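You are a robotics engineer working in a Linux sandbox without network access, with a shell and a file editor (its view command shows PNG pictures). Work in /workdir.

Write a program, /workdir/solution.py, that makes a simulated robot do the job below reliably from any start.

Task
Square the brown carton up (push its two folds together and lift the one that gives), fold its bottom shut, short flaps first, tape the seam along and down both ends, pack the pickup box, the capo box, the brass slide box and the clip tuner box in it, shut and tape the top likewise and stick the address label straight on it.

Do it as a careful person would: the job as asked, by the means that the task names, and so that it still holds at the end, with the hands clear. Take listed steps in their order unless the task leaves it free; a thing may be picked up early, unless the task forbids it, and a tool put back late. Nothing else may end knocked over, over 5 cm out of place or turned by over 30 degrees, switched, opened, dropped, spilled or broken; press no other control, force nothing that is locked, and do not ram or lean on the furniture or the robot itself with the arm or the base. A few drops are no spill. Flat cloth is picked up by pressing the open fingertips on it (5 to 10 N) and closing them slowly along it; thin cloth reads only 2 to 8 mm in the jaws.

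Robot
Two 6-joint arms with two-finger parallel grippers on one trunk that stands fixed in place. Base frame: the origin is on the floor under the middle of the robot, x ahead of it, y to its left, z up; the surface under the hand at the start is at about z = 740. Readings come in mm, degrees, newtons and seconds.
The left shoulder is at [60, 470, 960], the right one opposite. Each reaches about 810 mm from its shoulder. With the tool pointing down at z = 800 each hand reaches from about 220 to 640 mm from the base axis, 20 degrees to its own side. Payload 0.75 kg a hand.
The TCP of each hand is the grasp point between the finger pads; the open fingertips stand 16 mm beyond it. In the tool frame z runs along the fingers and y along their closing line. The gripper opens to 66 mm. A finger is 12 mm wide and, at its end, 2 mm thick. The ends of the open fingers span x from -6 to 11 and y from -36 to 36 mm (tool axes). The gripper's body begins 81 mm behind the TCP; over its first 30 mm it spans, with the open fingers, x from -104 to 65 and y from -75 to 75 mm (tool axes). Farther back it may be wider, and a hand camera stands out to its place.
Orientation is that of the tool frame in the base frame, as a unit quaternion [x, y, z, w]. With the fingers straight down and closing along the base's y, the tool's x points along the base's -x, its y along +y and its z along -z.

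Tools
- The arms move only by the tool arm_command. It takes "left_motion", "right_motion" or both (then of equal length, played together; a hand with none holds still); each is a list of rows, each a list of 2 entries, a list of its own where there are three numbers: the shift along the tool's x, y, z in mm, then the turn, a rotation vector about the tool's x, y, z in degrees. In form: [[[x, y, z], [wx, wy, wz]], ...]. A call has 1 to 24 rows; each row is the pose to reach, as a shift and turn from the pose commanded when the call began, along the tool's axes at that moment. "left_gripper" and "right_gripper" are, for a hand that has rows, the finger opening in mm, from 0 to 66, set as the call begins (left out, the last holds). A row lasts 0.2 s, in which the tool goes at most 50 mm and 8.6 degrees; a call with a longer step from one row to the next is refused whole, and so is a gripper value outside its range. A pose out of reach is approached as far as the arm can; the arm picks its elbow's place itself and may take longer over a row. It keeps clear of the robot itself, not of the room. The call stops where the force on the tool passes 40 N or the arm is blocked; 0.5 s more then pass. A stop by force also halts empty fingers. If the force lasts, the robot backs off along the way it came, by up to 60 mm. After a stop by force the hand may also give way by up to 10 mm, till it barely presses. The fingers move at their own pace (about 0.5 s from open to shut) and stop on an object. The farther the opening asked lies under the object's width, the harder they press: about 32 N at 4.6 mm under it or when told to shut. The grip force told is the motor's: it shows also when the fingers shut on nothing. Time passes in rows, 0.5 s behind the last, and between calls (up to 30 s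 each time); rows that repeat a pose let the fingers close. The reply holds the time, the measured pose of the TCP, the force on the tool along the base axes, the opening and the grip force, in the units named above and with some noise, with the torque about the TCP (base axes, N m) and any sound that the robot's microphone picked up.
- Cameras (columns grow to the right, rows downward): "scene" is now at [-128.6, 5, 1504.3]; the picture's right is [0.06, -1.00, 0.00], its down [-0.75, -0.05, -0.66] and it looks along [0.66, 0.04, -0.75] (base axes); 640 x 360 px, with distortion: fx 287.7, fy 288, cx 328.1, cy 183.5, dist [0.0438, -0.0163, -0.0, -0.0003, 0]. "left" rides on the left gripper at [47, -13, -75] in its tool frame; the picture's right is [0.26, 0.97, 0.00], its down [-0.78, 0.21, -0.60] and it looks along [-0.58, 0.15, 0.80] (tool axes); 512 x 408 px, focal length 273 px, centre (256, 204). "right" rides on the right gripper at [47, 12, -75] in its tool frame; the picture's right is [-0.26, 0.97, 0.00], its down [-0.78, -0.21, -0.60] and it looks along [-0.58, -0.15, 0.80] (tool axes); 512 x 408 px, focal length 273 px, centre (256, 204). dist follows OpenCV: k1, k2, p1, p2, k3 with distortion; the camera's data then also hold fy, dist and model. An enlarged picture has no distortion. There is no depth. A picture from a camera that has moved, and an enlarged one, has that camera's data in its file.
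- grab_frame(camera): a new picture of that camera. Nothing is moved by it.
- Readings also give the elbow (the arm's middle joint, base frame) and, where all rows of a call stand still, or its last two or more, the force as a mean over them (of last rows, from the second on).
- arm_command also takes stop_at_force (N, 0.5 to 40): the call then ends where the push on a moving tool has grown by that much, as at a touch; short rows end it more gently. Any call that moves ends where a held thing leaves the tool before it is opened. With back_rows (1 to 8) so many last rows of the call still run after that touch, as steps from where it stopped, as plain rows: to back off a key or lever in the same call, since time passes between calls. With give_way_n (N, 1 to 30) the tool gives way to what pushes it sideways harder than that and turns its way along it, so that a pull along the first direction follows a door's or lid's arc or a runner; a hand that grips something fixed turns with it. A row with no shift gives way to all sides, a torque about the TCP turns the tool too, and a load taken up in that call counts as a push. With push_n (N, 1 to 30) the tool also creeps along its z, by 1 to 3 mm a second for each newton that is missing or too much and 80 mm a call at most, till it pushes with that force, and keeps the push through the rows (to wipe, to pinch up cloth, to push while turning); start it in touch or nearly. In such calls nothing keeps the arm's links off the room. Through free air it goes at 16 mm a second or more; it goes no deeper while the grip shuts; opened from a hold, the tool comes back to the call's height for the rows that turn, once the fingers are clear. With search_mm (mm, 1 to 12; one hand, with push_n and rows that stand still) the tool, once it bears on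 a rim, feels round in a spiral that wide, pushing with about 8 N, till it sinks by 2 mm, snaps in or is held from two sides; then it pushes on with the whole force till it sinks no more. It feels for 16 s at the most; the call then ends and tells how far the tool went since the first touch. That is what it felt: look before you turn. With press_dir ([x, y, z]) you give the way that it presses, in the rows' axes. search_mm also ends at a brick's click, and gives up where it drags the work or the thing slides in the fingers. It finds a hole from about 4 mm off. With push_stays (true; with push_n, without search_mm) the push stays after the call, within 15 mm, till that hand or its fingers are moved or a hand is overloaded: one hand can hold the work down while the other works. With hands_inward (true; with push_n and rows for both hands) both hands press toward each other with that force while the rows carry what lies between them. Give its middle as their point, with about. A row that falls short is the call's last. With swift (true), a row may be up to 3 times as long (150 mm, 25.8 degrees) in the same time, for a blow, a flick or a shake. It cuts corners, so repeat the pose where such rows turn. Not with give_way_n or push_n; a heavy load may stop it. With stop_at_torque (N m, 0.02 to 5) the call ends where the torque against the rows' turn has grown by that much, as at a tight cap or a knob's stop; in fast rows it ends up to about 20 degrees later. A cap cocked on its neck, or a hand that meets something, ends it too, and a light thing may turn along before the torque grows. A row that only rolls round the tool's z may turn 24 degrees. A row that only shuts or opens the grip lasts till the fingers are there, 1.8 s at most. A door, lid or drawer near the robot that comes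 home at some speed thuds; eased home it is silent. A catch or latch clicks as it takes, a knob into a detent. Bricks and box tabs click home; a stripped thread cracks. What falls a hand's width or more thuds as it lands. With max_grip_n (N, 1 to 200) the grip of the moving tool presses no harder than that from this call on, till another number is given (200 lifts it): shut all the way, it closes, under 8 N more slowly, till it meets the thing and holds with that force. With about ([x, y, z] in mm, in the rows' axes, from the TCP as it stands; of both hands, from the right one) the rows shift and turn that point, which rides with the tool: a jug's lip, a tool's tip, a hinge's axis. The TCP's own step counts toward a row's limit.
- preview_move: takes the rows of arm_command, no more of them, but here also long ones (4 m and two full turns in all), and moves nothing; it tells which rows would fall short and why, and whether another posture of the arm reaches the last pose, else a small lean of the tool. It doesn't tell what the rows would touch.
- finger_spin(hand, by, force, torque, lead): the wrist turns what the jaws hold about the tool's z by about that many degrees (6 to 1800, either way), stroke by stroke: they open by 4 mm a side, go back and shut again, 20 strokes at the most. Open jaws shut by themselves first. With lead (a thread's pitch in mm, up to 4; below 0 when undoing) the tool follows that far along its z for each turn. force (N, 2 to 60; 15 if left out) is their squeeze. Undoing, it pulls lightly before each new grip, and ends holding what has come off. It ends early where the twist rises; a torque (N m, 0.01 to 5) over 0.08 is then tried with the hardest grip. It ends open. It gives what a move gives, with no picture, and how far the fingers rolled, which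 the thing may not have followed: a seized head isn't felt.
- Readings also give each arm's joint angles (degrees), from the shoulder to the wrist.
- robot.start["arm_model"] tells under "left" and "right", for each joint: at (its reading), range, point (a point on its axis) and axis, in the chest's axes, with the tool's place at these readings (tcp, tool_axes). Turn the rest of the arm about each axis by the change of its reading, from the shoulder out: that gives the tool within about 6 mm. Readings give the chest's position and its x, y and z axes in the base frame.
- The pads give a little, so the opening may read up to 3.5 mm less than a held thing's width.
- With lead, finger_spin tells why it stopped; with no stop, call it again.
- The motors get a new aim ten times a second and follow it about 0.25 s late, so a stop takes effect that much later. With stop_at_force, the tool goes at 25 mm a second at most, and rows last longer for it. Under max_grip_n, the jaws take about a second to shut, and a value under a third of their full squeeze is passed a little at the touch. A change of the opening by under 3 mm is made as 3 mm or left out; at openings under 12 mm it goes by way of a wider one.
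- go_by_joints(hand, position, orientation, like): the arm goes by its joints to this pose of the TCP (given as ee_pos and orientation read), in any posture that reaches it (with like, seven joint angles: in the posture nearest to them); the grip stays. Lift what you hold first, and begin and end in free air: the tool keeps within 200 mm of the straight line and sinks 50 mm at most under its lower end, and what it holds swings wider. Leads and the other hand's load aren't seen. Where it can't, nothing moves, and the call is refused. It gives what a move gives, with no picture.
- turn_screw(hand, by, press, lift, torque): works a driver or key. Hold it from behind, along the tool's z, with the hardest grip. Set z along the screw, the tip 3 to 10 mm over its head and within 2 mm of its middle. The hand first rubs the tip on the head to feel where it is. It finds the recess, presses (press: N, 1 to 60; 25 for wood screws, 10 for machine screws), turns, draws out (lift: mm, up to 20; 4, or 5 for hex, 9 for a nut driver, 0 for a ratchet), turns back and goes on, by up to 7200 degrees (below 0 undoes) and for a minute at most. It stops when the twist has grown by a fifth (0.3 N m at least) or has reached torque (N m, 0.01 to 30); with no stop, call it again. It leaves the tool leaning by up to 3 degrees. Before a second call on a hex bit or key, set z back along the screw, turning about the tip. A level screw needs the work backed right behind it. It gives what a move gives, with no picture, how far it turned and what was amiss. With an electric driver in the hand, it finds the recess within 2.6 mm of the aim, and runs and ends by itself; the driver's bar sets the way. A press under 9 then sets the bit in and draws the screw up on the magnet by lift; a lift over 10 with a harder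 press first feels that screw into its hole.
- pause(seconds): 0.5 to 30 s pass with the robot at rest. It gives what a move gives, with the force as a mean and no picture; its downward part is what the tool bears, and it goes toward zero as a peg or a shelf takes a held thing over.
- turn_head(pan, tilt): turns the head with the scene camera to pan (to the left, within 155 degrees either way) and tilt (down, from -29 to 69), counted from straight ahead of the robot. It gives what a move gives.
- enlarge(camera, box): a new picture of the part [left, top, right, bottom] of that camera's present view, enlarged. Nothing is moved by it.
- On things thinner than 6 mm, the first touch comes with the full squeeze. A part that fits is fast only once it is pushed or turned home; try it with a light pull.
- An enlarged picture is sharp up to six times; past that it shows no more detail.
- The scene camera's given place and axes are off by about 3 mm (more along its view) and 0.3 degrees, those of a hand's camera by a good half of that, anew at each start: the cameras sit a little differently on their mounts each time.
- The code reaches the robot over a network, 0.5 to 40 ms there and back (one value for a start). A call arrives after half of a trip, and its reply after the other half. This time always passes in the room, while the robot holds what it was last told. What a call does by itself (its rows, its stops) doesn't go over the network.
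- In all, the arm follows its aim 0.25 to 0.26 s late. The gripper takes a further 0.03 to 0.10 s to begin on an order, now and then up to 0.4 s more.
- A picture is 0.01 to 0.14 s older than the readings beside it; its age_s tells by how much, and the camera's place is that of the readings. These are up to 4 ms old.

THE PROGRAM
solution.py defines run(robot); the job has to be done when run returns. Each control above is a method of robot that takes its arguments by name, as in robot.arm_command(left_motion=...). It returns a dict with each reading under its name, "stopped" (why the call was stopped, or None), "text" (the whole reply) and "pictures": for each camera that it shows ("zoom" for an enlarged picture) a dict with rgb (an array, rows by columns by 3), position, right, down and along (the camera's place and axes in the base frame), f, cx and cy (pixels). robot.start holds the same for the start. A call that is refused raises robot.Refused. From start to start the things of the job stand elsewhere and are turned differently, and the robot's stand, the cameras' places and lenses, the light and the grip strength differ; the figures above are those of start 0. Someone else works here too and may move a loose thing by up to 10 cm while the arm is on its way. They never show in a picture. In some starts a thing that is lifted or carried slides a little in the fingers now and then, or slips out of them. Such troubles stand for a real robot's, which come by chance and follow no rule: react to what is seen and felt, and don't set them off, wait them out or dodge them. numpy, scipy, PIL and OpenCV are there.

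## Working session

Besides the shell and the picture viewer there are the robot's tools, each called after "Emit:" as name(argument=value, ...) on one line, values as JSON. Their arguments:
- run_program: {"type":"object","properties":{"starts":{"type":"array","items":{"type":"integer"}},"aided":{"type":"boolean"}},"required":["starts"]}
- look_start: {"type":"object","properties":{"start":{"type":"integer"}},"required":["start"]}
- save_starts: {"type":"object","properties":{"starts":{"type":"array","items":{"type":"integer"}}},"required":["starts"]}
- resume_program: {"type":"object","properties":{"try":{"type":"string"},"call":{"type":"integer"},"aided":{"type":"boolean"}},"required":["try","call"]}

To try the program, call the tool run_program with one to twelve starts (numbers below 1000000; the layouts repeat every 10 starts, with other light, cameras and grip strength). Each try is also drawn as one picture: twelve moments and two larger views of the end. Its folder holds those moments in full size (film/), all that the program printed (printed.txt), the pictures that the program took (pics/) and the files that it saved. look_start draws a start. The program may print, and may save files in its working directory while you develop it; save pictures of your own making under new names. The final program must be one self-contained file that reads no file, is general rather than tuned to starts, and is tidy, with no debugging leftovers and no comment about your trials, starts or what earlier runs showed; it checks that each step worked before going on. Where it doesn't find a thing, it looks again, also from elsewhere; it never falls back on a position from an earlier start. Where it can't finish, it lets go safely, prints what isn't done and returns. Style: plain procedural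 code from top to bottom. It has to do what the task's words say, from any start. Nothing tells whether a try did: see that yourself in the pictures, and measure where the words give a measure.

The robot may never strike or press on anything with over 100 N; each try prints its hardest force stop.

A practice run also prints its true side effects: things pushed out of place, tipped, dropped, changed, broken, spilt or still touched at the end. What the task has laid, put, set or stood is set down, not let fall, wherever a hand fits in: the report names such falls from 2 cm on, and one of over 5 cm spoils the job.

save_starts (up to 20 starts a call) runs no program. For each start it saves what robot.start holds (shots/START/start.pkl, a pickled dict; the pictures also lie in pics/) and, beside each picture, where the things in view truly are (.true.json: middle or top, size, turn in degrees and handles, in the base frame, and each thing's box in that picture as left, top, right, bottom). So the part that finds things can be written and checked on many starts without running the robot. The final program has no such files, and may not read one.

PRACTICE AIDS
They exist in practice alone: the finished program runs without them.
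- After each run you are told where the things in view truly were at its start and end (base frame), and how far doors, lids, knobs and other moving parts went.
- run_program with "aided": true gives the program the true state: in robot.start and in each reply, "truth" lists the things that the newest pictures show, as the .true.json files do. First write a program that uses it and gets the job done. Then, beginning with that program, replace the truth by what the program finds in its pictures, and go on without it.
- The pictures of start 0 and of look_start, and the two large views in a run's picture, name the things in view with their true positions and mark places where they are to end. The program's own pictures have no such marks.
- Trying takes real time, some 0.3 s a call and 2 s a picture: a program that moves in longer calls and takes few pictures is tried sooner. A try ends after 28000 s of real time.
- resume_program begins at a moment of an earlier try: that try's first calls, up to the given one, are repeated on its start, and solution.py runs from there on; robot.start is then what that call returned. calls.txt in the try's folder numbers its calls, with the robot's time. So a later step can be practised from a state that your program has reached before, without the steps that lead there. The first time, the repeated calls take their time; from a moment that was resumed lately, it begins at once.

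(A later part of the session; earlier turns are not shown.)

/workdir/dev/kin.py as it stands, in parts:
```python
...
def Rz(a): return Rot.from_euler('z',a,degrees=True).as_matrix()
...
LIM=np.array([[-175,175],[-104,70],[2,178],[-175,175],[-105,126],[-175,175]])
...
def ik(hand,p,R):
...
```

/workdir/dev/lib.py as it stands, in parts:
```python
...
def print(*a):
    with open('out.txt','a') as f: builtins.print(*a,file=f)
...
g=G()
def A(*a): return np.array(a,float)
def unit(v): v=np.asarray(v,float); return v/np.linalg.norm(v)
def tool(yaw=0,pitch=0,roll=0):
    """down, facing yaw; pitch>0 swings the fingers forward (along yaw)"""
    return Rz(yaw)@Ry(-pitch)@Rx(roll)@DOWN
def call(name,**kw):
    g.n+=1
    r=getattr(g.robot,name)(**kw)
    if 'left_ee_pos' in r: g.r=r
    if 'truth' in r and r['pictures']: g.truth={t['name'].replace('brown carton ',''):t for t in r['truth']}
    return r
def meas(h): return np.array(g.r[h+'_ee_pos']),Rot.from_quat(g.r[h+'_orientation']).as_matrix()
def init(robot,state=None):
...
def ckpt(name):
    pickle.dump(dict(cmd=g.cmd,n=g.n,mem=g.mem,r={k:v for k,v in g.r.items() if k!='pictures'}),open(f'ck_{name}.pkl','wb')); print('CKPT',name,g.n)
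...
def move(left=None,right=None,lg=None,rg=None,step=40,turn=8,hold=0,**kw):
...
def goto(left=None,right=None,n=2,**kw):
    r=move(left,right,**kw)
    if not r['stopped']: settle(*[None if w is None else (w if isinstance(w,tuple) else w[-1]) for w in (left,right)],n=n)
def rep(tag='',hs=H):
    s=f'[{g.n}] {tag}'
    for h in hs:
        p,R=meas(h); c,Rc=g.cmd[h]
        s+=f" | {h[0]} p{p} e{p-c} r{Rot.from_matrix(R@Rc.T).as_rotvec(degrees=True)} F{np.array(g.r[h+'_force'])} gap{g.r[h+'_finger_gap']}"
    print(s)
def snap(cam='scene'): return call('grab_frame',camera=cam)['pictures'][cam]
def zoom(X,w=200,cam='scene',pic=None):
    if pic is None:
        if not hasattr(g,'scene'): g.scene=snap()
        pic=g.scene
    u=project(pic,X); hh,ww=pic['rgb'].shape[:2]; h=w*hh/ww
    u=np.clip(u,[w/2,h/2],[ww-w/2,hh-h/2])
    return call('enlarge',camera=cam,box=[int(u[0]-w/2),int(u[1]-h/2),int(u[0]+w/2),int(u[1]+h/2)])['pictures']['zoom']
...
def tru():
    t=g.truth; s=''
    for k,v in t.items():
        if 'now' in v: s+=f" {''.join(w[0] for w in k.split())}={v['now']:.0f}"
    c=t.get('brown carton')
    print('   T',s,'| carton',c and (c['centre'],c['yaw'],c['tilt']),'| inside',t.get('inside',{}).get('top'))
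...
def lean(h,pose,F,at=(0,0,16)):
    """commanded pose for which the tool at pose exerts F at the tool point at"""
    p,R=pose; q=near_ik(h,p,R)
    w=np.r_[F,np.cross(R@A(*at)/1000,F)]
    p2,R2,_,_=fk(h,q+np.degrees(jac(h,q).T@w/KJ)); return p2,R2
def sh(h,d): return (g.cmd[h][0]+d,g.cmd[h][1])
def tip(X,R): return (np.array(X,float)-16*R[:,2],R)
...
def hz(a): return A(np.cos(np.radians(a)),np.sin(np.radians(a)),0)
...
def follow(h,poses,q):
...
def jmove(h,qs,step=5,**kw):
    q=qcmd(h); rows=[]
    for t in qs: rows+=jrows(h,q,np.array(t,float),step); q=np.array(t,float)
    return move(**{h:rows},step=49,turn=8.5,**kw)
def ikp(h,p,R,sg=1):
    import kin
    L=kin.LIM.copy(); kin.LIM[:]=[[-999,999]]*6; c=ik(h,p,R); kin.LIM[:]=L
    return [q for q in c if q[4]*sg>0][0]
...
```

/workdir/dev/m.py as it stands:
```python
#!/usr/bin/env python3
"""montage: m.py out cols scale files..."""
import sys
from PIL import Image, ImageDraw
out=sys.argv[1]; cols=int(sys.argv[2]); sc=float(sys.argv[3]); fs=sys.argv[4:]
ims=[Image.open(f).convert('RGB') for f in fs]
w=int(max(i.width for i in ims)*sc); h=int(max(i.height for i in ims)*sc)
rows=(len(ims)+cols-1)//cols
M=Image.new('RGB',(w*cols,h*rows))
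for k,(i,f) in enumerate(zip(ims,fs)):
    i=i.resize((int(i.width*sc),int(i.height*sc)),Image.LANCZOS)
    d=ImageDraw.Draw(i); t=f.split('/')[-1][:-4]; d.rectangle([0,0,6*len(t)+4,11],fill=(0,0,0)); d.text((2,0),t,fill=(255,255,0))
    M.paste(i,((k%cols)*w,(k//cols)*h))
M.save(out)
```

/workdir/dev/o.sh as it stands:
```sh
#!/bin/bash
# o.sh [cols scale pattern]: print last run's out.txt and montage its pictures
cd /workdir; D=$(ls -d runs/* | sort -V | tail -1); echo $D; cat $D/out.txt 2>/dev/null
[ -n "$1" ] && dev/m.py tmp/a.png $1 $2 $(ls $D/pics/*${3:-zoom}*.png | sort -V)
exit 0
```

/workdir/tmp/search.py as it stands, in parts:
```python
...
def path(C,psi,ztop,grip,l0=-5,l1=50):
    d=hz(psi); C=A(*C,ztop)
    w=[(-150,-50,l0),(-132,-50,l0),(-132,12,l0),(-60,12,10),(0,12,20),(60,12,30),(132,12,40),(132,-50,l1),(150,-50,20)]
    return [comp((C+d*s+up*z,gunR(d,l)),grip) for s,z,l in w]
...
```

```bash
cd /workdir; dev/o.sh 4 0.6 | cut -c1-260
```

```text
runs/024_start0
[61] on | l p[ 463.7 -119.5  906.8] e[ 2.1 -1.   2.2] r[ 0.2 -0.6  0.3] F[-0.1  0.2  2.4] gap60.5
   T  bw=121 btf=0 bbf=0 rw=59 rtf=-0 rbf=-0 lw=59 ltf=0 lbf=0 ftf=0 | carton ([448.0, -36.0, 742.0], -77.0, 0) | inside None
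[65] 148 | l p[418.7  62.5 840.6] e[-0.3 -3.1  2.1] r[-0.2 -0.4 -0.3] F[ 1.6 -2.8  1.3] gap60.5
   T  lw=48 ltf=0 lbf=0 ftf=0 fbf=0 bw=132 btf=0 bbf=0 rw=48 | carton ([448.0, -36.0, 742.0], -77.0, 0) | inside None
[67] 90 | l p[454.8 -72.3 911. ] e[ 3.4  3.4 -1.1] r[0.7 0.  0.1] F[-6.5  9.7  0.5] gap60.5
   T  bw=132 btf=0 bbf=0 lw=48 ltf=0 lbf=0 rw=48 ftf=0 rtf=-0 fbf=0 | carton ([448.0, -36.0, 742.0], -77.0, 0) | inside None
   T  bw=132 btf=0 bbf=0 lw=48 ltf=0 lbf=0 rw=48 rtf=-0 rbf=-0 ftf=0 | carton ([448.0, -36.0, 742.0], -77.0, 0) | inside None
CKPT square 70
[74] over | l p[410.7 138.8 963.7] e[-3.3 -1.2 -0.8] r[ 0.3 -0.2 -0.4] F[-6.1  1.1  1.1] gap66.0 | r p[ 494.7 -211.3  964.4] e[ 0.1 -2.2 -0.1] r[ 0.3  0.2 -0.2] F[-10.7  -1.9   0.6] gap66.0
[ 21.4  23.3 100.3  73.   70.7 -68.6] [ 12.   50.3  51.6  59.6 109.1 -62.2]
   T  bw=167 rw=13 rtf=0 btf=0 lw=13 rbf=1 bbf=-0 ltf=-0 lbf=0 | carton ([432.0, 11.0, 742.0], -77.0, 1) | inside [390.0, 1.0, 830.0]
[79] sq | l p[418.8  94.5 839.3] e[0.3 2.2 1.5] r[ 0.2 -0.2  0.2] F[-6.2  4.1  3.9] gap66.0 | r p[ 476.  -154.9  835. ] e[ 0.5 -1.4 -1.2] r[ 0.4  0.2 -0.4] F[5.1 0.1 0.6] gap66.0
   T  bw=166 rw=14 lw=14 btf=0 bbf=-0 rtf=0 rbf=1 ltf=-0 lbf=0 | carton ([427.0, 29.0, 742.0], -77.0, 0) | inside [384.0, 19.0, 828.0]
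[81] lift | l p[417.4  94.6 918.2] e[-0.4  2.1 -9. ] r[0.8 1.1 0.2] F[-0.3  0.6 -4.3] gap66.0 | r p[ 473.3 -154.7  912.1] e[ -2.1  -1.1 -14. ] r[-0.2  1.7  0.1] F[ 0.3  0.3 -4.6] gap66.0
   T  bw=160 rw=20 bbf=-0 btf=0 lw=20 rbf=1 rtf=0 ltf=-0 lbf=0 | carton ([427.0, 29.0, 742.0], -77.0, 0) | inside [383.0, 19.0, 828.0]
[83] turn | l p[414.4 112.2 924.9] e[ 3.5  1.7 -5. ] r[0.6 0.7 0.1] F[ 8.2 -3.1 -1.7] gap66.0 | r p[ 442.1 -143.8  924.8] e[ 2.1 -1.  -4.5] r[-0.1  0.9 -0.1] F[ 9.5  3.1 -1.9] gap66.0
   T  bw=160 bbf=-0 rw=20 rbf=1 lw=20 btf=0 ltf=-0 rtf=0 lbf=0 | carton ([427.0, 29.0, 742.0], -77.0, 0) | inside [383.0, 19.0, 828.0]
  STOP short
  NOTE left hand out of reach, approached as far as the arm can : row 11 (row 11: joint 6 at its end (1 is at the shoulder); short by 4.0 mm and 5.0 degrees)
  NOTE right hand out of reach, approached as far as the arm can : row 11 (row 11: joint 6 at its end (1 is at the shoulder); short by 4.0 mm and 4.0 degrees)
[85] turn | l p[410.  124.2 925.2] e[0. 0. 0.] r[0. 0. 0.] F[ 4.  -2.3 -4.3] gap66.0 | r p[ 412.8 -130.6  926.9] e[0. 0. 0.] r[0. 0. 0.] F[ 6.6  2.6 -2.4] gap66.0
   T  bbf=-0 bw=160 rbf=1 lw=20 rw=20 ltf=-0 btf=0 lbf=0 rtf=0 | carton ([427.0, 29.0, 742.0], -77.0, 0) | inside [383.0, 19.0, 828.0]
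  STOP short
  NOTE left hand out of reach, approached as far as the arm can : row 1 (row 1: joint 6 at its end (1 is at the shoulder); short by 8.0 mm and 2.0 degrees)
  NOTE right hand out of reach, approached as far as the arm can : row 1 (row 1: joint 6 at its end (1 is at the shoulder); short by 10.0 mm and 2.0 degrees)
[87] down | l p[409.7 124.2 925. ] e[0. 0. 0.] r[0. 0. 0.] F[ 4.5 -1.2 -2.4] gap66.0 | r p[ 412.7 -130.6  926.9] e[0. 0. 0.] r[0. 0. 0.] F[ 8.3  2.6 -2.8] gap66.0
   T  bbf=-0 bw=160 rbf=1 lw=20 rw=20 ltf=-0 btf=0 lbf=0 rtf=0 | carton ([427.0, 29.0, 742.0], -77.0, 0) | inside [383.0, 19.0, 828.0]
  STOP short
  NOTE left hand out of reach, approached as far as the arm can : row 1 (row 1: joint 6 at its end (1 is at the shoulder); short by 5.0 mm and 1.0 degrees)
  NOTE right hand out of reach, approached as far as the arm can : row 1 (row 1: joint 6 at its end (1 is at the shoulder); short by 5.0 mm and 1.0 degrees)
  STOP short
  NOTE right hand out of reach, approached as far as the arm can : row 3 (row 3: joint 6 at its end (1 is at the shoulder); short by 8.0 mm and 1.0 degrees)
   T  bbf=-0 bw=160 rbf=1 rw=20 btf=0 rtf=0 lw=20 ltf=-0 lbf=0 | carton ([427.0, 29.0, 742.0], -77.0, 0) | inside [383.0, 19.0, 828.0]
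CKPT stand 91
```

View /workdir/tmp/a.png

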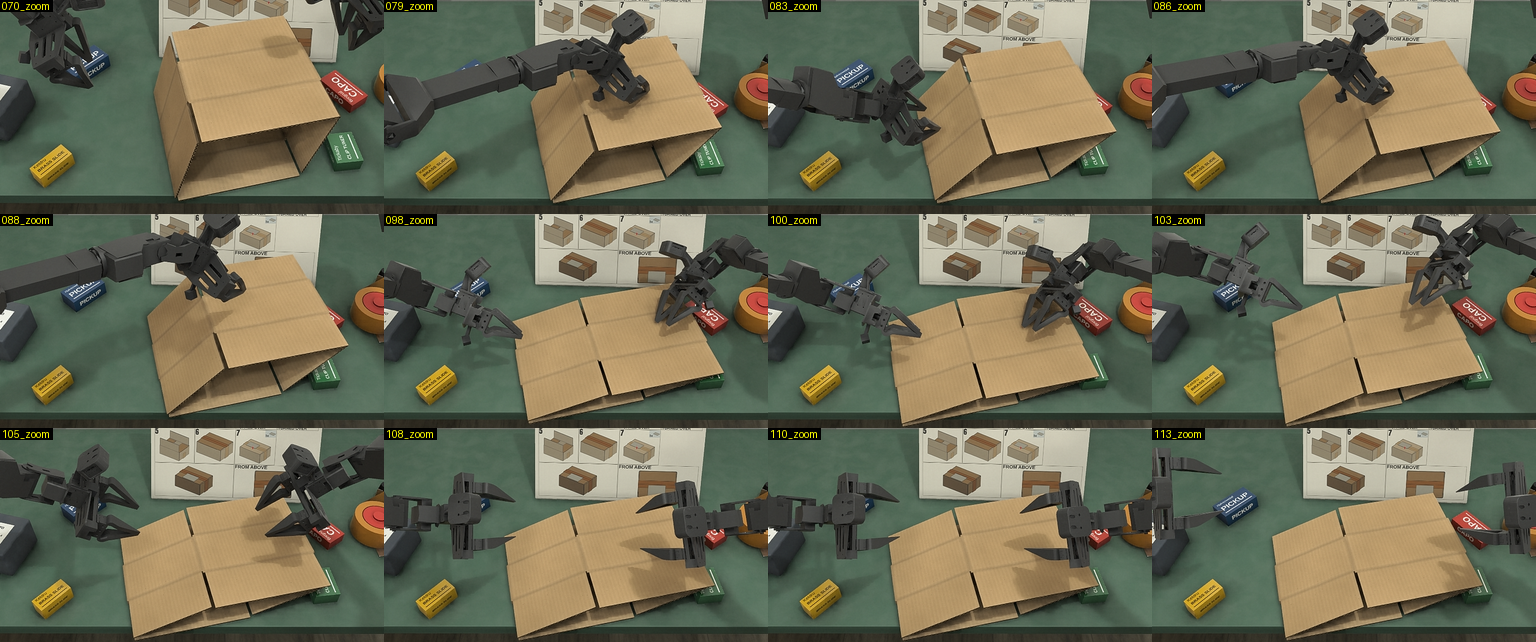

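```bash
cd /workdir; cat > solution.py <<'E'
import sys; sys.path.insert(0,'/workdir/dev')
from lib import *
def ang(tag):
    zoom(A(450,0,850),260); t=g.truth; print(tag,'t',g.r['time_s'],t['left wall']['now'] if 'left wall' in t else None,t.get('back wall',{}).get('now'),t.get('brown carton',{}).get('centre'),t.get('brown carton',{}).get('tilt'),meas('left')[0],g.r['left_force'])
def run(robot):
    init(robot,'/workdir/runs/015_start0/ck_held.pkl')
    yaw=-78; u=hz(yaw)
    L=A(443,-19,743)-120*u
    RL=tool(yaw,25)
    def top(th,dz=0):
        t=np.radians(th); return tip(L+u*(40+170*np.cos(t))+up*(3+170*np.sin(t)+dz),RL)
    def sweep(a,b):
        move(left=[lean('left',top(t),-6*up) for t in np.linspace(a,b,int(abs(b-a)/5)+1)[1:]],step=15,hold=1); ang(b)
    ang('start')
    for k in range(3): call('pause',seconds=30); ang('pause')
    move(left=[top(94,20),top(94,40)],step=5); ang('released')
    call('pause',seconds=30); ang('pause')
E
```

```text
(no output)
```

Emit:
resume_program(try="015_start0", call=46, aided=true)

```text
start 0: the program ran to its end; ended at 172 s after 12 calls; force stops 0; side effects: none; picture: runs/025_start0/film.png
truly, at the start (base frame, mm): brown carton middle [452.0, 88.0, 742.0], turned -81.0 degrees; pickup box middle [623.0, 274.0, 758.0], turned -42.0 degrees; brown carton inside top [408.0, 81.0, 828.0], turned -81.0 degrees; capo box middle [549.0, -303.0, 753.0], turned 36.0 degrees; brass slide box middle [365.0, 306.0, 757.0], turned -17.0 degrees; clip tuner box middle [388.0, -270.0, 755.0], turned 7.0 degrees; address label middle [459.0, 448.0, 815.0], turned -105.0 degrees; brown carton back bottom flap middle [385.0, -94.0, 752.0], turned to 0.0 degrees (shut 90.0, open 0.0); brown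 carton left bottom flap middle [358.0, 109.0, 749.0], turned to 0.0 degrees (shut 90.0, open 0.0); brown carton front bottom flap middle [359.0, 74.0, 742.0], turned to 0.0 degrees (shut 90.0, open 0.0); brown carton left wall middle [447.0, 123.0, 749.0], turned to 2.0 degrees (shut 90.0, open 0.0); brown carton back wall middle [477.0, -80.0, 752.0], turned to 178.0 degrees (shut 90.0, open 0.0); label feeder middle [484.0, 441.0, 777.0], turned -105.0 degrees; brown carton left top flap middle [536.0, 136.0, 749.0], turned to 0.0 degrees (shut 90.0, open 0.0); brown carton front top flap middle [545.0, 102.0, 742.0], turned to 0.0 degrees (shut 90.0, open 0.0); brown carton back top flap middle [570.0, -66.0, 752.0], turned to 0.0 degrees (shut 90.0, open 0.0)
truly, at the end (base frame, mm): brown carton middle [442.0, -12.0, 742.0], turned -77.0 degrees; pickup box middle [623.0, 274.0, 758.0], turned -42.0 degrees; brown carton inside top [398.0, -22.0, 828.0], turned -77.0 degrees; capo box middle [549.0, -303.0, 753.0], turned 36.0 degrees; brass slide box middle [353.0, 288.0, 757.0], turned -40.0 degrees; clip tuner box middle [388.0, -270.0, 755.0], turned 7.0 degrees; address label middle [459.0, 448.0, 815.0], turned -105.0 degrees; brown carton back wall middle [473.0, -146.0, 844.0], turned to 144.6 degrees (shut 90.0, open 0.0); brown carton left wall middle [430.0, 39.0, 795.0], turned to 35.4 degrees (shut 90.0, open 0.0); brown carton back bottom flap middle [381.0, -167.0, 844.0], turned to 0.0 degrees (shut 90.0, open 0.0); brown carton right wall middle [484.0, -197.0, 791.0], turned to 35.4 degrees (shut 90.0, open 0.0); brown carton back top flap middle [564.0, -125.0, 844.0], turned to 0.0 degrees (shut 90.0, open 0.0); brown carton left top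 flap middle [518.0, 59.0, 795.0], turned to 0.0 degrees (shut 90.0, open 0.0); brown carton left bottom flap middle [343.0, 19.0, 795.0], turned to 0.0 degrees (shut 90.0, open 0.0); brown carton right bottom flap middle [397.0, -217.0, 791.0], turned to -0.0 degrees (shut 90.0, open 0.0); brown carton right top flap middle [572.0, -177.0, 791.0], turned to -0.0 degrees (shut 90.0, open 0.0)
truly, parts that move: brown carton back bottom flap turns from 90 (shut) to 0 (open) degrees: 0 at the start, 0 to 0 on the way, 0 at the end; brown carton left bottom flap turns from 90 (shut) to 0 (open) degrees: 0 at the start, 0 to 0 on the way, 0 at the end; brown carton front bottom flap turns from 90 (shut) to 0 (open) degrees: 0 at the start, 0 to 0.4 on the way, 0.3 at the end; brown carton left wall turns from 90 (shut) to 0 (open) degrees: 2 at the start, 2 to 95.1 on the way, 35.4 at the end; brown carton back wall turns from 90 (shut) to 0 (open) degrees: 178 at the start, 84.9 to 178 on the way, 144.6 at the end; brown carton left top flap turns from 90 (shut) to 0 (open) degrees: 0 at the start, 0 to 0 on the way, 0 at the end; brown carton front top flap turns from 90 (shut) to 0 (open) degrees: 0 at the start, 0 to 0 on the way, 0 at the end; brown carton back top flap turns from 90 (shut) to 0 (open) degrees: 0 at the start, 0 to 0 on the way, 0 at the end
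```

```bash
cd /workdir; dev/o.sh; cat runs/015_start0/calls.txt | sed -n '27,55p' | tr '\n' ';'
```

```text
runs/025_start0
start t 46.5 91.8 88.2 [443.0, -17.0, 742.0] 0 [423.1  77.6 931. ] [0.2, 0.2, 6.6]
pause t 77.1 91.6 88.4 [443.0, -17.0, 742.0] 0 [423.2  77.1 931.3] [0.6, -0.1, 6.6]
pause t 107.7 91.5 88.5 [443.0, -17.0, 742.0] 0 [423.2  76.7 931.1] [0.2, -1.7, 6.6]
pause t 138.3 91.5 88.5 [443.0, -17.0, 742.0] 0 [423.2  76.7 931.1] [-0.9, -0.9, 7.2]
released t 141.1 35.4 144.6 [442.0, -12.0, 742.0] 0 [421.3  78.3 955.5] [-0.7, -0.2, -4.6]
pause t 171.6 35.4 144.6 [442.0, -12.0, 742.0] 0 [423.1  77.2 963.4] [2.0, -1.8, -1.5]
27 27.6 s arm_command;28 27.6 s grab_frame;29 27.7 s enlarge;30 29.2 s arm_command;31 29.3 s enlarge;32 30.8 s arm_command;33 30.8 s enlarge;34 32.2 s arm_command;35 32.2 s enlarge;36 35.6 s arm_command;37 35.6 s grab_frame;38 35.6 s enlarge;39 39.4 s arm_command;40 40.8 s arm_command;41 41.5 s arm_command;42 42.3 s arm_command;43 44.3 s arm_command;44 44.3 s enlarge;45 46.5 s arm_command;46 46.5 s enlarge;47 49.2 s arm_command;48 49.3 s enlarge;49 50.8 s arm_command;50 50.9 s enlarge;51 56.2 s arm_command;52 56.9 s arm_command;53 57.0 s enlarge;54 67.5 s pause;55 67.6 s enlarge;
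```

```bash
cd /workdir
cat >> dev/lib.py <<'E'
def both(ws,**kw): return move(**{h:[w[h] for w in ws] for h in H},**kw)
def pads(C,u,a,out,F,al0=35,half=123):
    al=al0*np.cos(np.radians(a))-10*abs(np.sin(np.radians(a)))
    d=Rot.from_rotvec(u*np.radians(a)).apply(-up); w={}
    for h,s in (('left',1),('right',-1)):
        z=s*u*np.cos(np.radians(al))+d*np.sin(np.radians(al)); x=unit(d-z*(d@z)); R=np.column_stack([x,np.cross(z,x),z])
        w[h]=tip(C-s*u*(half+out+3),R)
        if F: w[h]=lean(h,w[h],s*u*F)
    return w
E
cat > solution.py <<'E'
import sys; sys.path.insert(0,'/workdir/dev')
from lib import *
def look(): zoom(A(450,0,850),260); tru()
def run(robot):
    init(robot,'/workdir/runs/015_start0/ck_held.pkl')
    yaw=-78; u=hz(yaw)
    L=A(443,-17,743)-120*u
    RR=tool(yaw+180,30)
    def top(th,dz=0):
        t=np.radians(th); return tip(L+u*(215+170*np.cos(t))+up*(3+170*np.sin(t)+dz),RR)
    move(right=top(92,60),rg=60)
    goto(right=top(92,25)); move(right=lean('right',top(92),-5*up),step=8,hold=1); rep('on'); look()
    move(left=[sh('left',up*40),sh('left',up*80-u*220)],step=20); look(); ckpt('rheld')
    def sweep(a,b):
        move(right=[lean('right',top(t),-4*up) for t in np.linspace(a,b,int(abs(b-a)/5)+1)[1:]],step=15,hold=1); rep(b,['right']); look()
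    sweep(92,125); sweep(125,152); sweep(152,120); sweep(120,90); move(right=top(90,50),step=6); look()
    ckpt('square')
    move(right=sh('right',u*100+up*30)); snap()
    t=g.truth['brown carton']; c=t['centre']; C0=A(c[0],c[1],828); u=hz(t['yaw']); F=6
    both([pads(C0+up*130,u,0,50,0)],lg=44,rg=44)
    goto(**pads(C0,u,0,25,0)); look()
    both([pads(C0,u,0,0,F)],step=8,hold=2); rep('sq'); look()
    C1=A(420,0,876); u1=hz(-90); lift=up*90
    both([pads(C0+lift*k/3,u,0,0,F) for k in (1,2,3)],step=15); rep('lift'); look()
    for ks in ((1,2,3),(4,5,6)):
        both([pads(C0+lift+(C1-C0)*[1,1,0]*k/6,unit(u+(u1-u)*k/6),-15*k,0,F) for k in ks],step=15,turn=5); rep('turn'); look()
    both([pads(C1+up*3,u1,-90,0,F)],step=10,hold=1); rep('down'); look()
    both([pads(C1+up*5,u1,-90,35,0)],step=8); both([pads(C1+up*150,u1,-45,90,0)]); look(); ckpt('stand')
E
```

```text
(no output)
```

Emit:
resume_program(try="015_start0", call=46, aided=true)

```text
start 0: the program ran to its end; ended at 91 s after 38 calls; force stops 2, the hardest at 40 N; side effects: none; picture: runs/026_start0/film.png
truly, at the start (base frame, mm): brown carton middle [452.0, 88.0, 742.0], turned -81.0 degrees; pickup box middle [623.0, 274.0, 758.0], turned -42.0 degrees; brown carton inside top [408.0, 81.0, 828.0], turned -81.0 degrees; capo box middle [549.0, -303.0, 753.0], turned 36.0 degrees; brass slide box middle [365.0, 306.0, 757.0], turned -17.0 degrees; clip tuner box middle [388.0, -270.0, 755.0], turned 7.0 degrees; address label middle [459.0, 448.0, 815.0], turned -105.0 degrees; brown carton back bottom flap middle [385.0, -94.0, 752.0], turned to 0.0 degrees (shut 90.0, open 0.0); brown carton left bottom flap middle [358.0, 109.0, 749.0], turned to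 0.0 degrees (shut 90.0, open 0.0); brown carton front bottom flap middle [359.0, 74.0, 742.0], turned to 0.0 degrees (shut 90.0, open 0.0); brown carton left wall middle [447.0, 123.0, 749.0], turned to 2.0 degrees (shut 90.0, open 0.0); brown carton back wall middle [477.0, -80.0, 752.0], turned to 178.0 degrees (shut 90.0, open 0.0); label feeder middle [484.0, 441.0, 777.0], turned -105.0 degrees; brown carton left top flap middle [536.0, 136.0, 749.0], turned to 0.0 degrees (shut 90.0, open 0.0); brown carton front top flap middle [545.0, 102.0, 742.0], turned to 0.0 degrees (shut 90.0, open 0.0); brown carton back top flap middle [570.0, -66.0, 752.0], turned to 0.0 degrees (shut 90.0, open 0.0)
truly, at the end (base frame, mm): brown carton middle [405.0, -73.0, 742.0], turned -84.0 degrees; pickup box middle [623.0, 274.0, 758.0], turned -42.0 degrees; capo box middle [549.0, -303.0, 753.0], turned 36.0 degrees; brass slide box middle [353.0, 288.0, 757.0], turned -40.0 degrees; clip tuner box middle [388.0, -270.0, 755.0], turned 7.0 degrees; address label middle [459.0, 448.0, 815.0], turned -105.0 degrees; brown carton back wall middle [405.0, -74.0, 915.0], turned to 90.4 degrees (shut 90.0, open 0.0); brown carton right wall middle [418.0, -194.0, 829.0], turned to 89.6 degrees (shut 90.0, open 0.0); brown carton back bottom flap middle [312.0, -84.0, 915.0], turned to 0.0 degrees (shut 90.0, open 0.0); brown carton right bottom flap middle [329.0, -205.0, 828.0], turned to -1.0 degrees (shut 90.0, open 0.0); brown carton back top flap middle [498.0, -64.0, 915.0], turned to 0.0 degrees (shut 90.0, open 0.0); brown carton right top flap middle [507.0, -185.0, 828.0], turned to 0.0 degrees (shut 90.0, open 0.0); brown carton left top flap middle [482.0, 57.0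, 829.0], turned to 0.0 degrees (shut 90.0, open 0.0); brown carton left wall middle [392.0, 48.0, 829.0], turned to 89.6 degrees (shut 90.0, open 0.0); brown carton left bottom flap middle [303.0, 38.0, 829.0], turned to 1.2 degrees (shut 90.0, open 0.0); brown carton front bottom flap middle [312.0, -83.0, 742.0], turned to 0.8 degrees (shut 90.0, open 0.0)
truly, parts that move: brown carton back bottom flap turns from 90 (shut) to 0 (open) degrees: 0 at the start, 0 to 0 on the way, 0 at the end; brown carton left bottom flap turns from 90 (shut) to 0 (open) degrees: 0 at the start, 0 to 1.3 on the way, 1.2 at the end; brown carton front bottom flap turns from 90 (shut) to 0 (open) degrees: 0 at the start, 0 to 1.2 on the way, 0.8 at the end; brown carton left wall turns from 90 (shut) to 0 (open) degrees: 2 at the start, 2 to 135 on the way, 89.6 at the end; brown carton back wall turns from 90 (shut) to 0 (open) degrees: 178 at the start, 45 to 178 on the way, 90.4 at the end; brown carton left top flap turns from 90 (shut) to 0 (open) degrees: 0 at the start, 0 to 0 on the way, 0 at the end; brown carton front top flap turns from 90 (shut) to 0 (open) degrees: 0 at the start, 0 to 1.2 on the way, 1.2 at the end; brown carton back top flap turns from 90 (shut) to 0 (open) degrees: 0 at the start, 0 to 0 on the way, 0 at the end
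```

```bash
cd /workdir; dev/o.sh 4 0.6 | sed 's/ [a-z][bt]f=-*0//g' | cut -c1-260
```

```text
runs/026_start0
[50] on | l p[423.6  78.8 930.8] e[ 3.4 -1.6 11. ] r[-0.8 -1.1  0. ] F[-1.2  1.5  8.5] gap60.1 | r p[ 463. -111.  941.] e[ 1.2  3.3 19.7] r[ 1.8 -0.4 -0.4] F[ 0.9 -1.9 17.3] gap60.8
   T  bw=88 lw=92 rw=92 | carton ([443.0, -17.0, 742.0], -78.0, 0) | inside None
   T  bw=86 rw=94 lw=94 | carton ([443.0, -17.0, 742.0], -78.0, 0) | inside None
CKPT rheld 54
[55] 125 | r p[441.1 -23.5 895.9] e[-1.8  1.1  4.7] r[0.4 0.4 0.1] F[-8.4 -7.3  2.3] gap60.1
   T  bw=48 rw=132 lw=132 | carton ([443.0, -34.0, 742.0], -78.0, 0) | inside None
  STOP stopped in row 11 (right hand): the force on the tool passed its limit at 40 N (the readings are from after the stop); the commanded pose is now the measured one
[57] 152 | r p[455.2  25.9 891.7] e[0. 0. 0.] r[0. 0. 0.] F[-1.2 -1.1  2.7] gap60.1
   T  bw=45 rw=135 lw=135 | carton ([458.0, 13.0, 742.0], -79.0, 0) | inside [414.0, 4.0, 828.0]
[59] 120 | r p[441.  -30.9 896.8] e[-4.6  5.9 -2.6] r[ 0.1 -0.2  0.3] F[8.7 9.7 0.5] gap60.1
   T  bw=48 rw=132 rbf=-1 fbf=1 lw=132 lbf=1 | carton ([443.0, -40.0, 742.0], -77.0, 0) | inside None
[61] 90 | r p[ 461.2 -112.9  925.3] e[-2.1  6.7  2.2] r[ 0.6 -0.2  0.1] F[8.  7.5 2. ] gap59.8
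   T  bw=65 rw=115 rbf=-1 fbf=1 lw=115 lbf=1 | carton ([452.0, -81.0, 742.0], -74.0, 0) | inside None
   T  bw=90 rw=90 rbf=-1 lw=90 lbf=1 fbf=1 | carton ([452.0, -81.0, 742.0], -74.0, 0) | inside None
CKPT square 64
   T  rw=89 lw=89 rbf=-1 lbf=1 bw=91 fbf=1 | carton ([452.0, -81.0, 742.0], -74.0, 0) | inside None
[72] sq | l p[412.9  47.9 838.6] e[ 4.6  3.5 -3.1] r[0.6 0.1 0.8] F[-5.7  6.2  3.1] gap44.3 | r p[ 484.3 -204.9  834.2] e[ 3.7 -6.8 -4.4] r[ 0.1  0.4 -1. ] F[ 3.9 -1.2 -3.3] gap44.0
   T  rw=61 lw=61 rbf=-1 lbf=1 bw=119 | carton ([439.0, -43.0, 751.0], -72.0, 5) | inside None
[74] lift | l p[410.1  49.  911.6] e[  2.3   3.7 -18.8] r[1.5 1.2 0.8] F[-0.1  3.2 -4.5] gap44.3 | r p[ 480.8 -204.1  918.9] e[ 0.2 -6.1 -9.9] r[ 0.1  0.9 -0.8] F[-1.2 -1.2 -5.1] gap44.0
   T  rw=63 lw=63 rbf=-1 bw=117 lbf=1 | carton ([436.0, -19.0, 757.0], -73.0, 7) | inside None
[76] turn | l p[417.3  84.3 938.4] e[ 4.4 -6.9 15. ] r[-1.7 -1.8 -0.4] F[-0.6  1.3 11.6] gap43.1 | r p[ 458.1 -174.1  929.5] e[ 7.8 -7.5  7. ] r[ 0.2 -1.8 -1. ] F[ 2.1 -2.9  2.2] gap44.0
   T  rw=86 lw=86 rbf=-1 bw=94 lbf=1 ftf=1 | carton ([427.0, -21.0, 743.0], -78.0, 1) | inside None
[78] turn | l p[429.8 138.1 936.4] e[21.6  6.2 17.7] r[-2.5 -2.3  2.5] F[ 6.6  4.  12.1] gap42.2 | r p[ 415.1 -136.2  916.4] e[ 6.9 -4.3 -2.3] r[ 0.2 -0.4 -0.7] F[ 5.3 -0.2 -6.8] gap44.0
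   T  rw=104 rbf=-1 lw=104 bw=76 lbf=1 fbf=1 | carton ([406.0, -23.0, 743.0], -87.0, 1) | inside None
  STOP stopped in row 5 (left hand): the force on the tool passed its limit at 40 N (the readings are from after the stop); the commanded pose is now the measured one
[80] down | l p[433.8 142.4 936.9] e[0. 0. 0.] r[0. 0. 0.] F[ 3.2 -0.3 -0.6] gap43.7 | r p[ 417.8 -138.1  903.2] e[0. 0. 0.] r[0. 0. 0.] F[ 4.7  1.  -5.4] gap44.0
   T  rw=106 rbf=-1 lw=106 bw=74 lbf=1 fbf=1 | carton ([406.0, -23.0, 743.0], -88.0, 2) | inside None
   T  bw=90 rw=90 rbf=-1 lw=90 lbf=1 | carton ([405.0, -73.0, 742.0], -84.0, 0) | inside [361.0, -77.0, 828.0]
CKPT stand 84
```

View /workdir/tmp/a.png

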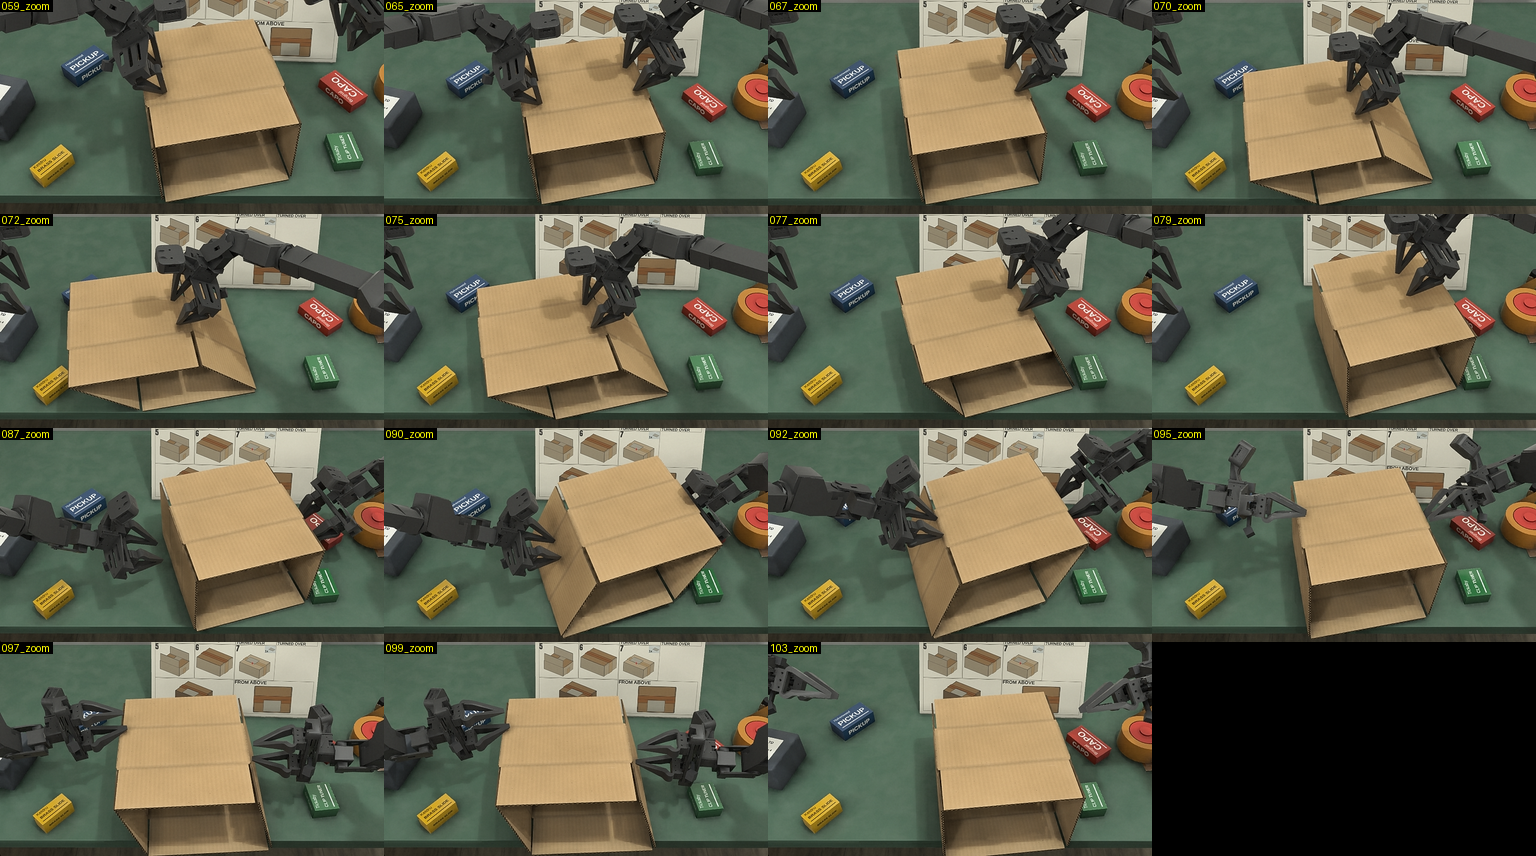

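```bash
cd /workdir
cat >> dev/lib.py <<'E'
def frame(z,y): z=unit(z); y=unit(y-z*(y@z)); return np.column_stack([np.cross(y,z),y,z])
def rotv(ax,a): return Rot.from_rotvec(unit(ax)*np.radians(a)).as_matrix()
def margin(Q): return min((Q-LIM[:,0]).min(),(LIM[:,1]-Q).min(),abs(Q[:,4]).min(),Q[:,2].min()-30)
def plan(h,poses,flip=True):
    best=None
    for f in ((0,180) if flip else (0,)):
        P=[(p,R@Rz(f)) for p,R in poses]
        for q in ik(h,*P[0]):
            Q=follow(h,P,q)
            if Q is not None and q[4]>0 and (best is None or margin(Q)>best[0]): best=(margin(Q),P,Q)
    print('plan',h,best[0].round(),best[2][0],best[2][-1]); return best[1],best[2]
def flaps():
    t=g.truth; print('   T',' '.join(f"{''.join(w[0] for w in k.split())}={v['now']:.0f}" for k,v in t.items() if 'now' in v and (abs(v['now'])>1.5)),'|',{k:(t[k].get('centre') or t[k].get('top'),t[k].get('yaw'),t[k].get('tilt')) for k in ('brown carton','inside') if k in t},[k for k in t if 'tape' in k and 'gun' not in k])
E
cat > solution.py <<'E'
import sys; sys.path.insert(0,'/workdir/dev')
from lib import *
def look(): zoom(A(450,-30,880),280); flaps()
def run(robot):
    init(robot,'/workdir/runs/026_start0/ck_square.pkl')
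    C=A(452,-81,740); yaw=-74; C1=A(430,-70,740); yaw1=-40
    def hand(b,k=0,dz=8,back=0):
        f=np.sin(np.radians(b)); y=yaw+(yaw1-yaw)*k; u=hz(y); v=np.cross(up,u)
        E=(C+135*np.cross(up,hz(yaw)))*(1-f)+(C1-87*v)*f
        Hh=E+v*(-185*np.cos(np.radians(b))+174*f)+up*(185*f+174*np.cos(np.radians(b))+dz)
        Q=rotv(u,-b*62/90); z=Q@v
        return (Hh-z*(62+back),frame(z,Q@up))
    P,Q=plan('right',[hand(0,0,0,55),hand(0,0,0)]+[hand(b) for b in range(0,91,10)]+[hand(90,k/4) for k in range(1,5)]+[hand(90,1,-2),hand(90,1,0,70)])
    move(right=sh('right',up*60-A(120,0,0)))
    jmove('right',[ikp('right',P[0][0]+up*100,P[0][1]),Q[0]],rg=60); goto(right=P[0]); rep('before',['right']); look()
    goto(right=P[1],step=15); move(rg=0,hold=4); rep('pinch',['right']); look()
    for a,b in ((2,6),(6,9),(9,12),(12,16),(16,17)):
        move(right=P[a:b],step=15,turn=5,hold=1); rep('',['right']); look()
    move(rg=50,hold=3); look(); move(right=P[17],step=15); move(right=sh('right',A(-60,-200,30))); look(); ckpt('stand')
E
```

```text
(no output)
```

Emit:
resume_program(try="026_start0", call=64, aided=true)

```text
start 0: the program ran to its end; ended at 100 s after 28 calls; force stops 1, the hardest at 40 N; side effects: none; picture: runs/027_start0/film.png
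truly, at the start (base frame, mm): brown carton middle [452.0, 88.0, 742.0], turned -81.0 degrees; pickup box middle [623.0, 274.0, 758.0], turned -42.0 degrees; brown carton inside top [408.0, 81.0, 828.0], turned -81.0 degrees; capo box middle [549.0, -303.0, 753.0], turned 36.0 degrees; brass slide box middle [365.0, 306.0, 757.0], turned -17.0 degrees; clip tuner box middle [388.0, -270.0, 755.0], turned 7.0 degrees; address label middle [459.0, 448.0, 815.0], turned -105.0 degrees; brown carton back bottom flap middle [385.0, -94.0, 752.0], turned to 0.0 degrees (shut 90.0, open 0.0); brown carton left bottom flap middle [358.0, 109.0, 749.0], turned to 0.0 degrees (shut 90.0, open 0.0); brown carton front bottom flap middle [359.0, 74.0, 742.0], turned to 0.0 degrees (shut 90.0, open 0.0); brown carton left wall middle [447.0, 123.0, 749.0], turned to 2.0 degrees (shut 90.0, open 0.0); brown carton back wall middle [477.0, -80.0, 752.0], turned to 178.0 degrees (shut 90.0, open 0.0); label feeder middle [484.0, 441.0, 777.0], turned -105.0 degrees; brown carton left top flap middle [536.0, 136.0, 749.0], turned to 0.0 degrees (shut 90.0, open 0.0); brown carton front top flap middle [545.0, 102.0, 742.0], turned to 0.0 degrees (shut 90.0, open 0.0); brown carton back top flap middle [570.0, -66.0, 752.0], turned to 0.0 degrees (shut 90.0, open 0.0)
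truly, at the end (base frame, mm): brown carton middle [387.0, -181.0, 768.0], turned -42.0 degrees; pickup box middle [623.0, 274.0, 758.0], turned -42.0 degrees; brass slide box middle [353.0, 288.0, 757.0], turned -40.0 degrees; address label middle [459.0, 448.0, 815.0], turned -105.0 degrees; brown carton back bottom flap middle [377.0, -248.0, 954.0], turned to -0.8 degrees (shut 90.0, open 0.0); brown carton back wall middle [439.0, -181.0, 934.0], turned to 102.7 degrees (shut 90.0, open 0.0); brown carton right bottom flap middle [444.0, -329.0, 868.0], turned to -1.1 degrees (shut 90.0, open 0.0); brown carton back top flap middle [500.0, -113.0, 914.0], turned to 0.0 degrees (shut 90.0, open 0.0); brown carton left bottom flap middle [263.0, -163.0, 871.0], turned to -1.3 degrees (shut 90.0, open 0.0); brown carton left wall middle [323.0, -99.0, 852.0], turned to 77.3 degrees (shut 90.0, open 0.0); label feeder middle [484.0, 441.0, 777.0], turned -105.0 degrees; brown carton front bottom flap middle [325.0, -249.0, 788.0], turned to 0.7 degrees (shut 90.0, open 0.0); brown carton left top flap middle [383.0, -34.0, 833.0], turned to 1.3 degrees (shut 90.0, open 0.0); red tape gun middle [516.0, -443.0, 769.0], turned 5.0 degrees
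truly, parts that move: brown carton back bottom flap turns from 90 (shut) to 0 (open) degrees: 0 at the start, -1.3 to 15 on the way, -0.8 at the end; brown carton left bottom flap turns from 90 (shut) to 0 (open) degrees: 0 at the start, -1.9 to 1.3 on the way, -1.3 at the end; brown carton front bottom flap turns from 90 (shut) to 0 (open) degrees: 0 at the start, 0 to 1.2 on the way, 0.7 at the end; brown carton left wall turns from 90 (shut) to 0 (open) degrees: 2 at the start, 2 to 135 on the way, 77.3 at the end; brown carton back wall turns from 90 (shut) to 0 (open) degrees: 178 at the start, 45 to 178 on the way, 102.7 at the end; brown carton left top flap turns from 90 (shut) to 0 (open) degrees: 0 at the start, 0 to 2.4 on the way, 1.3 at the end; brown carton front top flap turns from 90 (shut) to 0 (open) degrees: 0 at the start, 0 to 0 on the way, 0 at the end; brown carton back top flap turns from 90 (shut) to 0 (open) degrees: 0 at the start, 0 to 0 on the way, 0 at the end
```

```bash
cd /workdir; dev/o.sh 3 0.6 | cut -c1-260
```

```text
runs/027_start0
plan right 29.0 [  82.2   27.7  133.2 -112.6   82.4   72.5] [ 46.8  23.9  64.6   1.7  63.6 -93.5]
[70] before | r p[ 292.8 -127.6  914.3] e[5.1 0.2 7.2] r[ 0.7 -1.4 -0.6] F[0.5 0.9 2.2] gap60.1
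   T bw=91 lw=89 rw=89 | {'brown carton': ([452.0, -81.0, 742.0], -74.0, 0)} []
[76] pinch | r p[ 345.4 -111.   916.2] e[1.7 0.  7.8] r[ 0.6 -1.5  0.1] F[-1.8 -2.3  4.5] gap3.1
   T bbf=3 bw=90 lw=90 rw=90 | {'brown carton': ([452.0, -81.0, 742.0], -74.0, 0)} []
[78]  | r p[ 333.1 -107.3 1005. ] e[-4.8 -2.2 -8.1] r[-1.1 -0.3 -0. ] F[-1.1 -0.2 -5.9] gap2.5
   T bw=94 lw=86 rw=86 | {'brown carton': ([377.0, -104.0, 805.0], -73.0, 21), 'inside': ([364.0, -99.0, 902.0], -73.0, None)} []
[80]  | r p[ 384.2  -88.3 1037.5] e[-4.9 -4.3  1.3] r[ 0.2 -0.5 -0.3] F[-5.1 -7.2 -2.6] gap2.5
   T bw=93 lw=87 rw=87 | {'brown carton': ([372.0, -108.0, 835.0], -73.0, 39), 'inside': ([388.0, -96.0, 930.0], -73.0, None)} []
[82]  | r p[ 491.1  -53.  1026.6] e[ 5.4  1.  38.9] r[ 3.5 -4.4 -0.1] F[-3.4 -4.3 12.2] gap2.8
   T bbf=14 bw=87 lw=93 rw=93 | {'brown carton': ([411.0, -103.0, 858.0], -73.0, 65), 'inside': ([467.0, -86.0, 935.0], -73.0, None)} []
[84]  | r p[ 469.6  -19.9 1025.6] e[ 2.4  5.8 37.9] r[ 4.1 -3.4 -1. ] F[ 3.8  6.9 17. ] gap6.2
   T bbf=13 bw=75 lw=105 rw=105 ltf=2 | {'brown carton': ([429.0, -118.0, 859.0], -56.0, 66), 'inside': ([479.0, -84.0, 935.0], -56.0, None)} []
[86]  | r p[ 470.5  -18.  1023.6] e[ 3.3  7.7 45.9] r[ 4.4 -3.9 -0.7] F[ 4.2  7.4 19.3] gap6.2
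   T bbf=15 lbf=-2 bw=74 lw=106 rw=106 ltf=2 | {'brown carton': ([430.0, -117.0, 860.0], -56.0, 67), 'inside': ([482.0, -83.0, 935.0], -56.0, None)} []
   T bw=83 lw=97 rw=97 | {'brown carton': ([423.0, -128.0, 857.0], -52.0, 60), 'inside': ([465.0, -95.0, 939.0], -52.0, None)} []
   T bw=102 rw=78 lw=78 | {'brown carton': ([387.0, -182.0, 768.0], -42.0, 12), 'inside': ([370.0, -201.0, 862.0], -42.0, None)} []
CKPT stand 92
```

View /workdir/tmp/a.png

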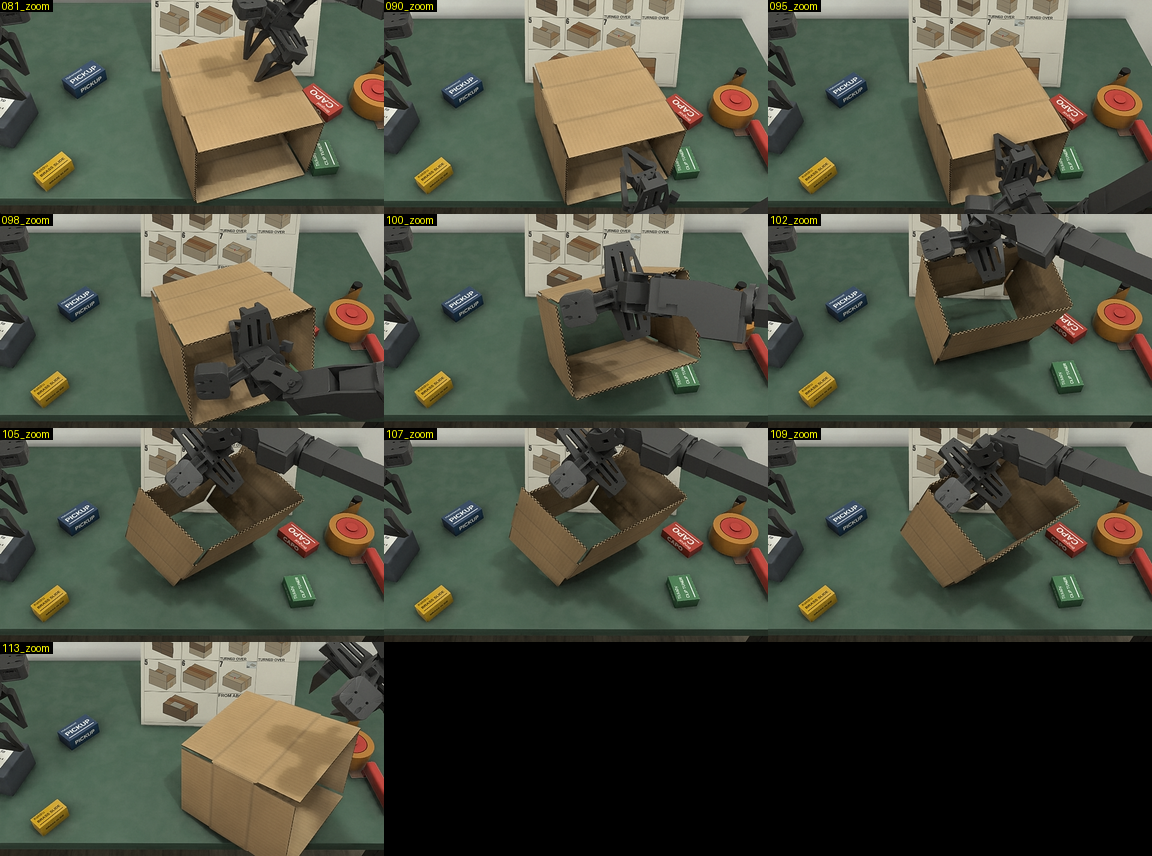

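```bash
cd /workdir; cat > solution.py <<'E'
import sys; sys.path.insert(0,'/workdir/dev')
from lib import *
def look(): zoom(A(450,-30,880),280); flaps()
def run(robot):
    init(robot,'/workdir/runs/026_start0/ck_square.pkl')
    C=A(452,-81,740); yaw=-74; C1=A(430,-70,740); yaw1=-40; sl=np.radians(40)
    def hand(b,k=0,dz=12,back=0):
        f=np.sin(np.radians(b)); y=yaw+(yaw1-yaw)*k; u=hz(y); v=np.cross(up,u)
        E=(C+135*np.cross(up,hz(yaw)))*(1-f)+(C1-87*v)*f
        Q=rotv(u,-b); z=Q@(v*np.cos(sl)+u*np.sin(sl))
        return (E+Q@(-247*v+174*up-25*u)+up*dz-z*back,frame(z,Q@up))
    P,Q=plan('left',[hand(0,0,0,65),hand(0,0,0)]+[hand(b) for b in range(0,91,10)]+[hand(90,k/4) for k in range(1,5)]+[hand(90,1,0),hand(90,1,0,70)])
    move(right=sh('right',A(-60,-260,120)))
    jmove('left',[ikp('left',P[0][0]+A(0,100,120),P[0][1]),Q[0]],lg=60); goto(left=P[0]); rep('before',['left']); look()
    goto(left=P[1],step=15); move(lg=0,hold=4); rep('pinch',['left']); look()
    for a,b in ((2,7),(7,12),(12,16),(16,17)):
        move(left=P[a:b],step=15,turn=5,hold=1); rep('',['left']); look()
    ckpt('held')
    move(lg=50,hold=3); look(); move(left=P[17],step=15); move(left=sh('left',A(-60,200,30))); look(); ckpt('stand')
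E
```

```text
(no output)
```

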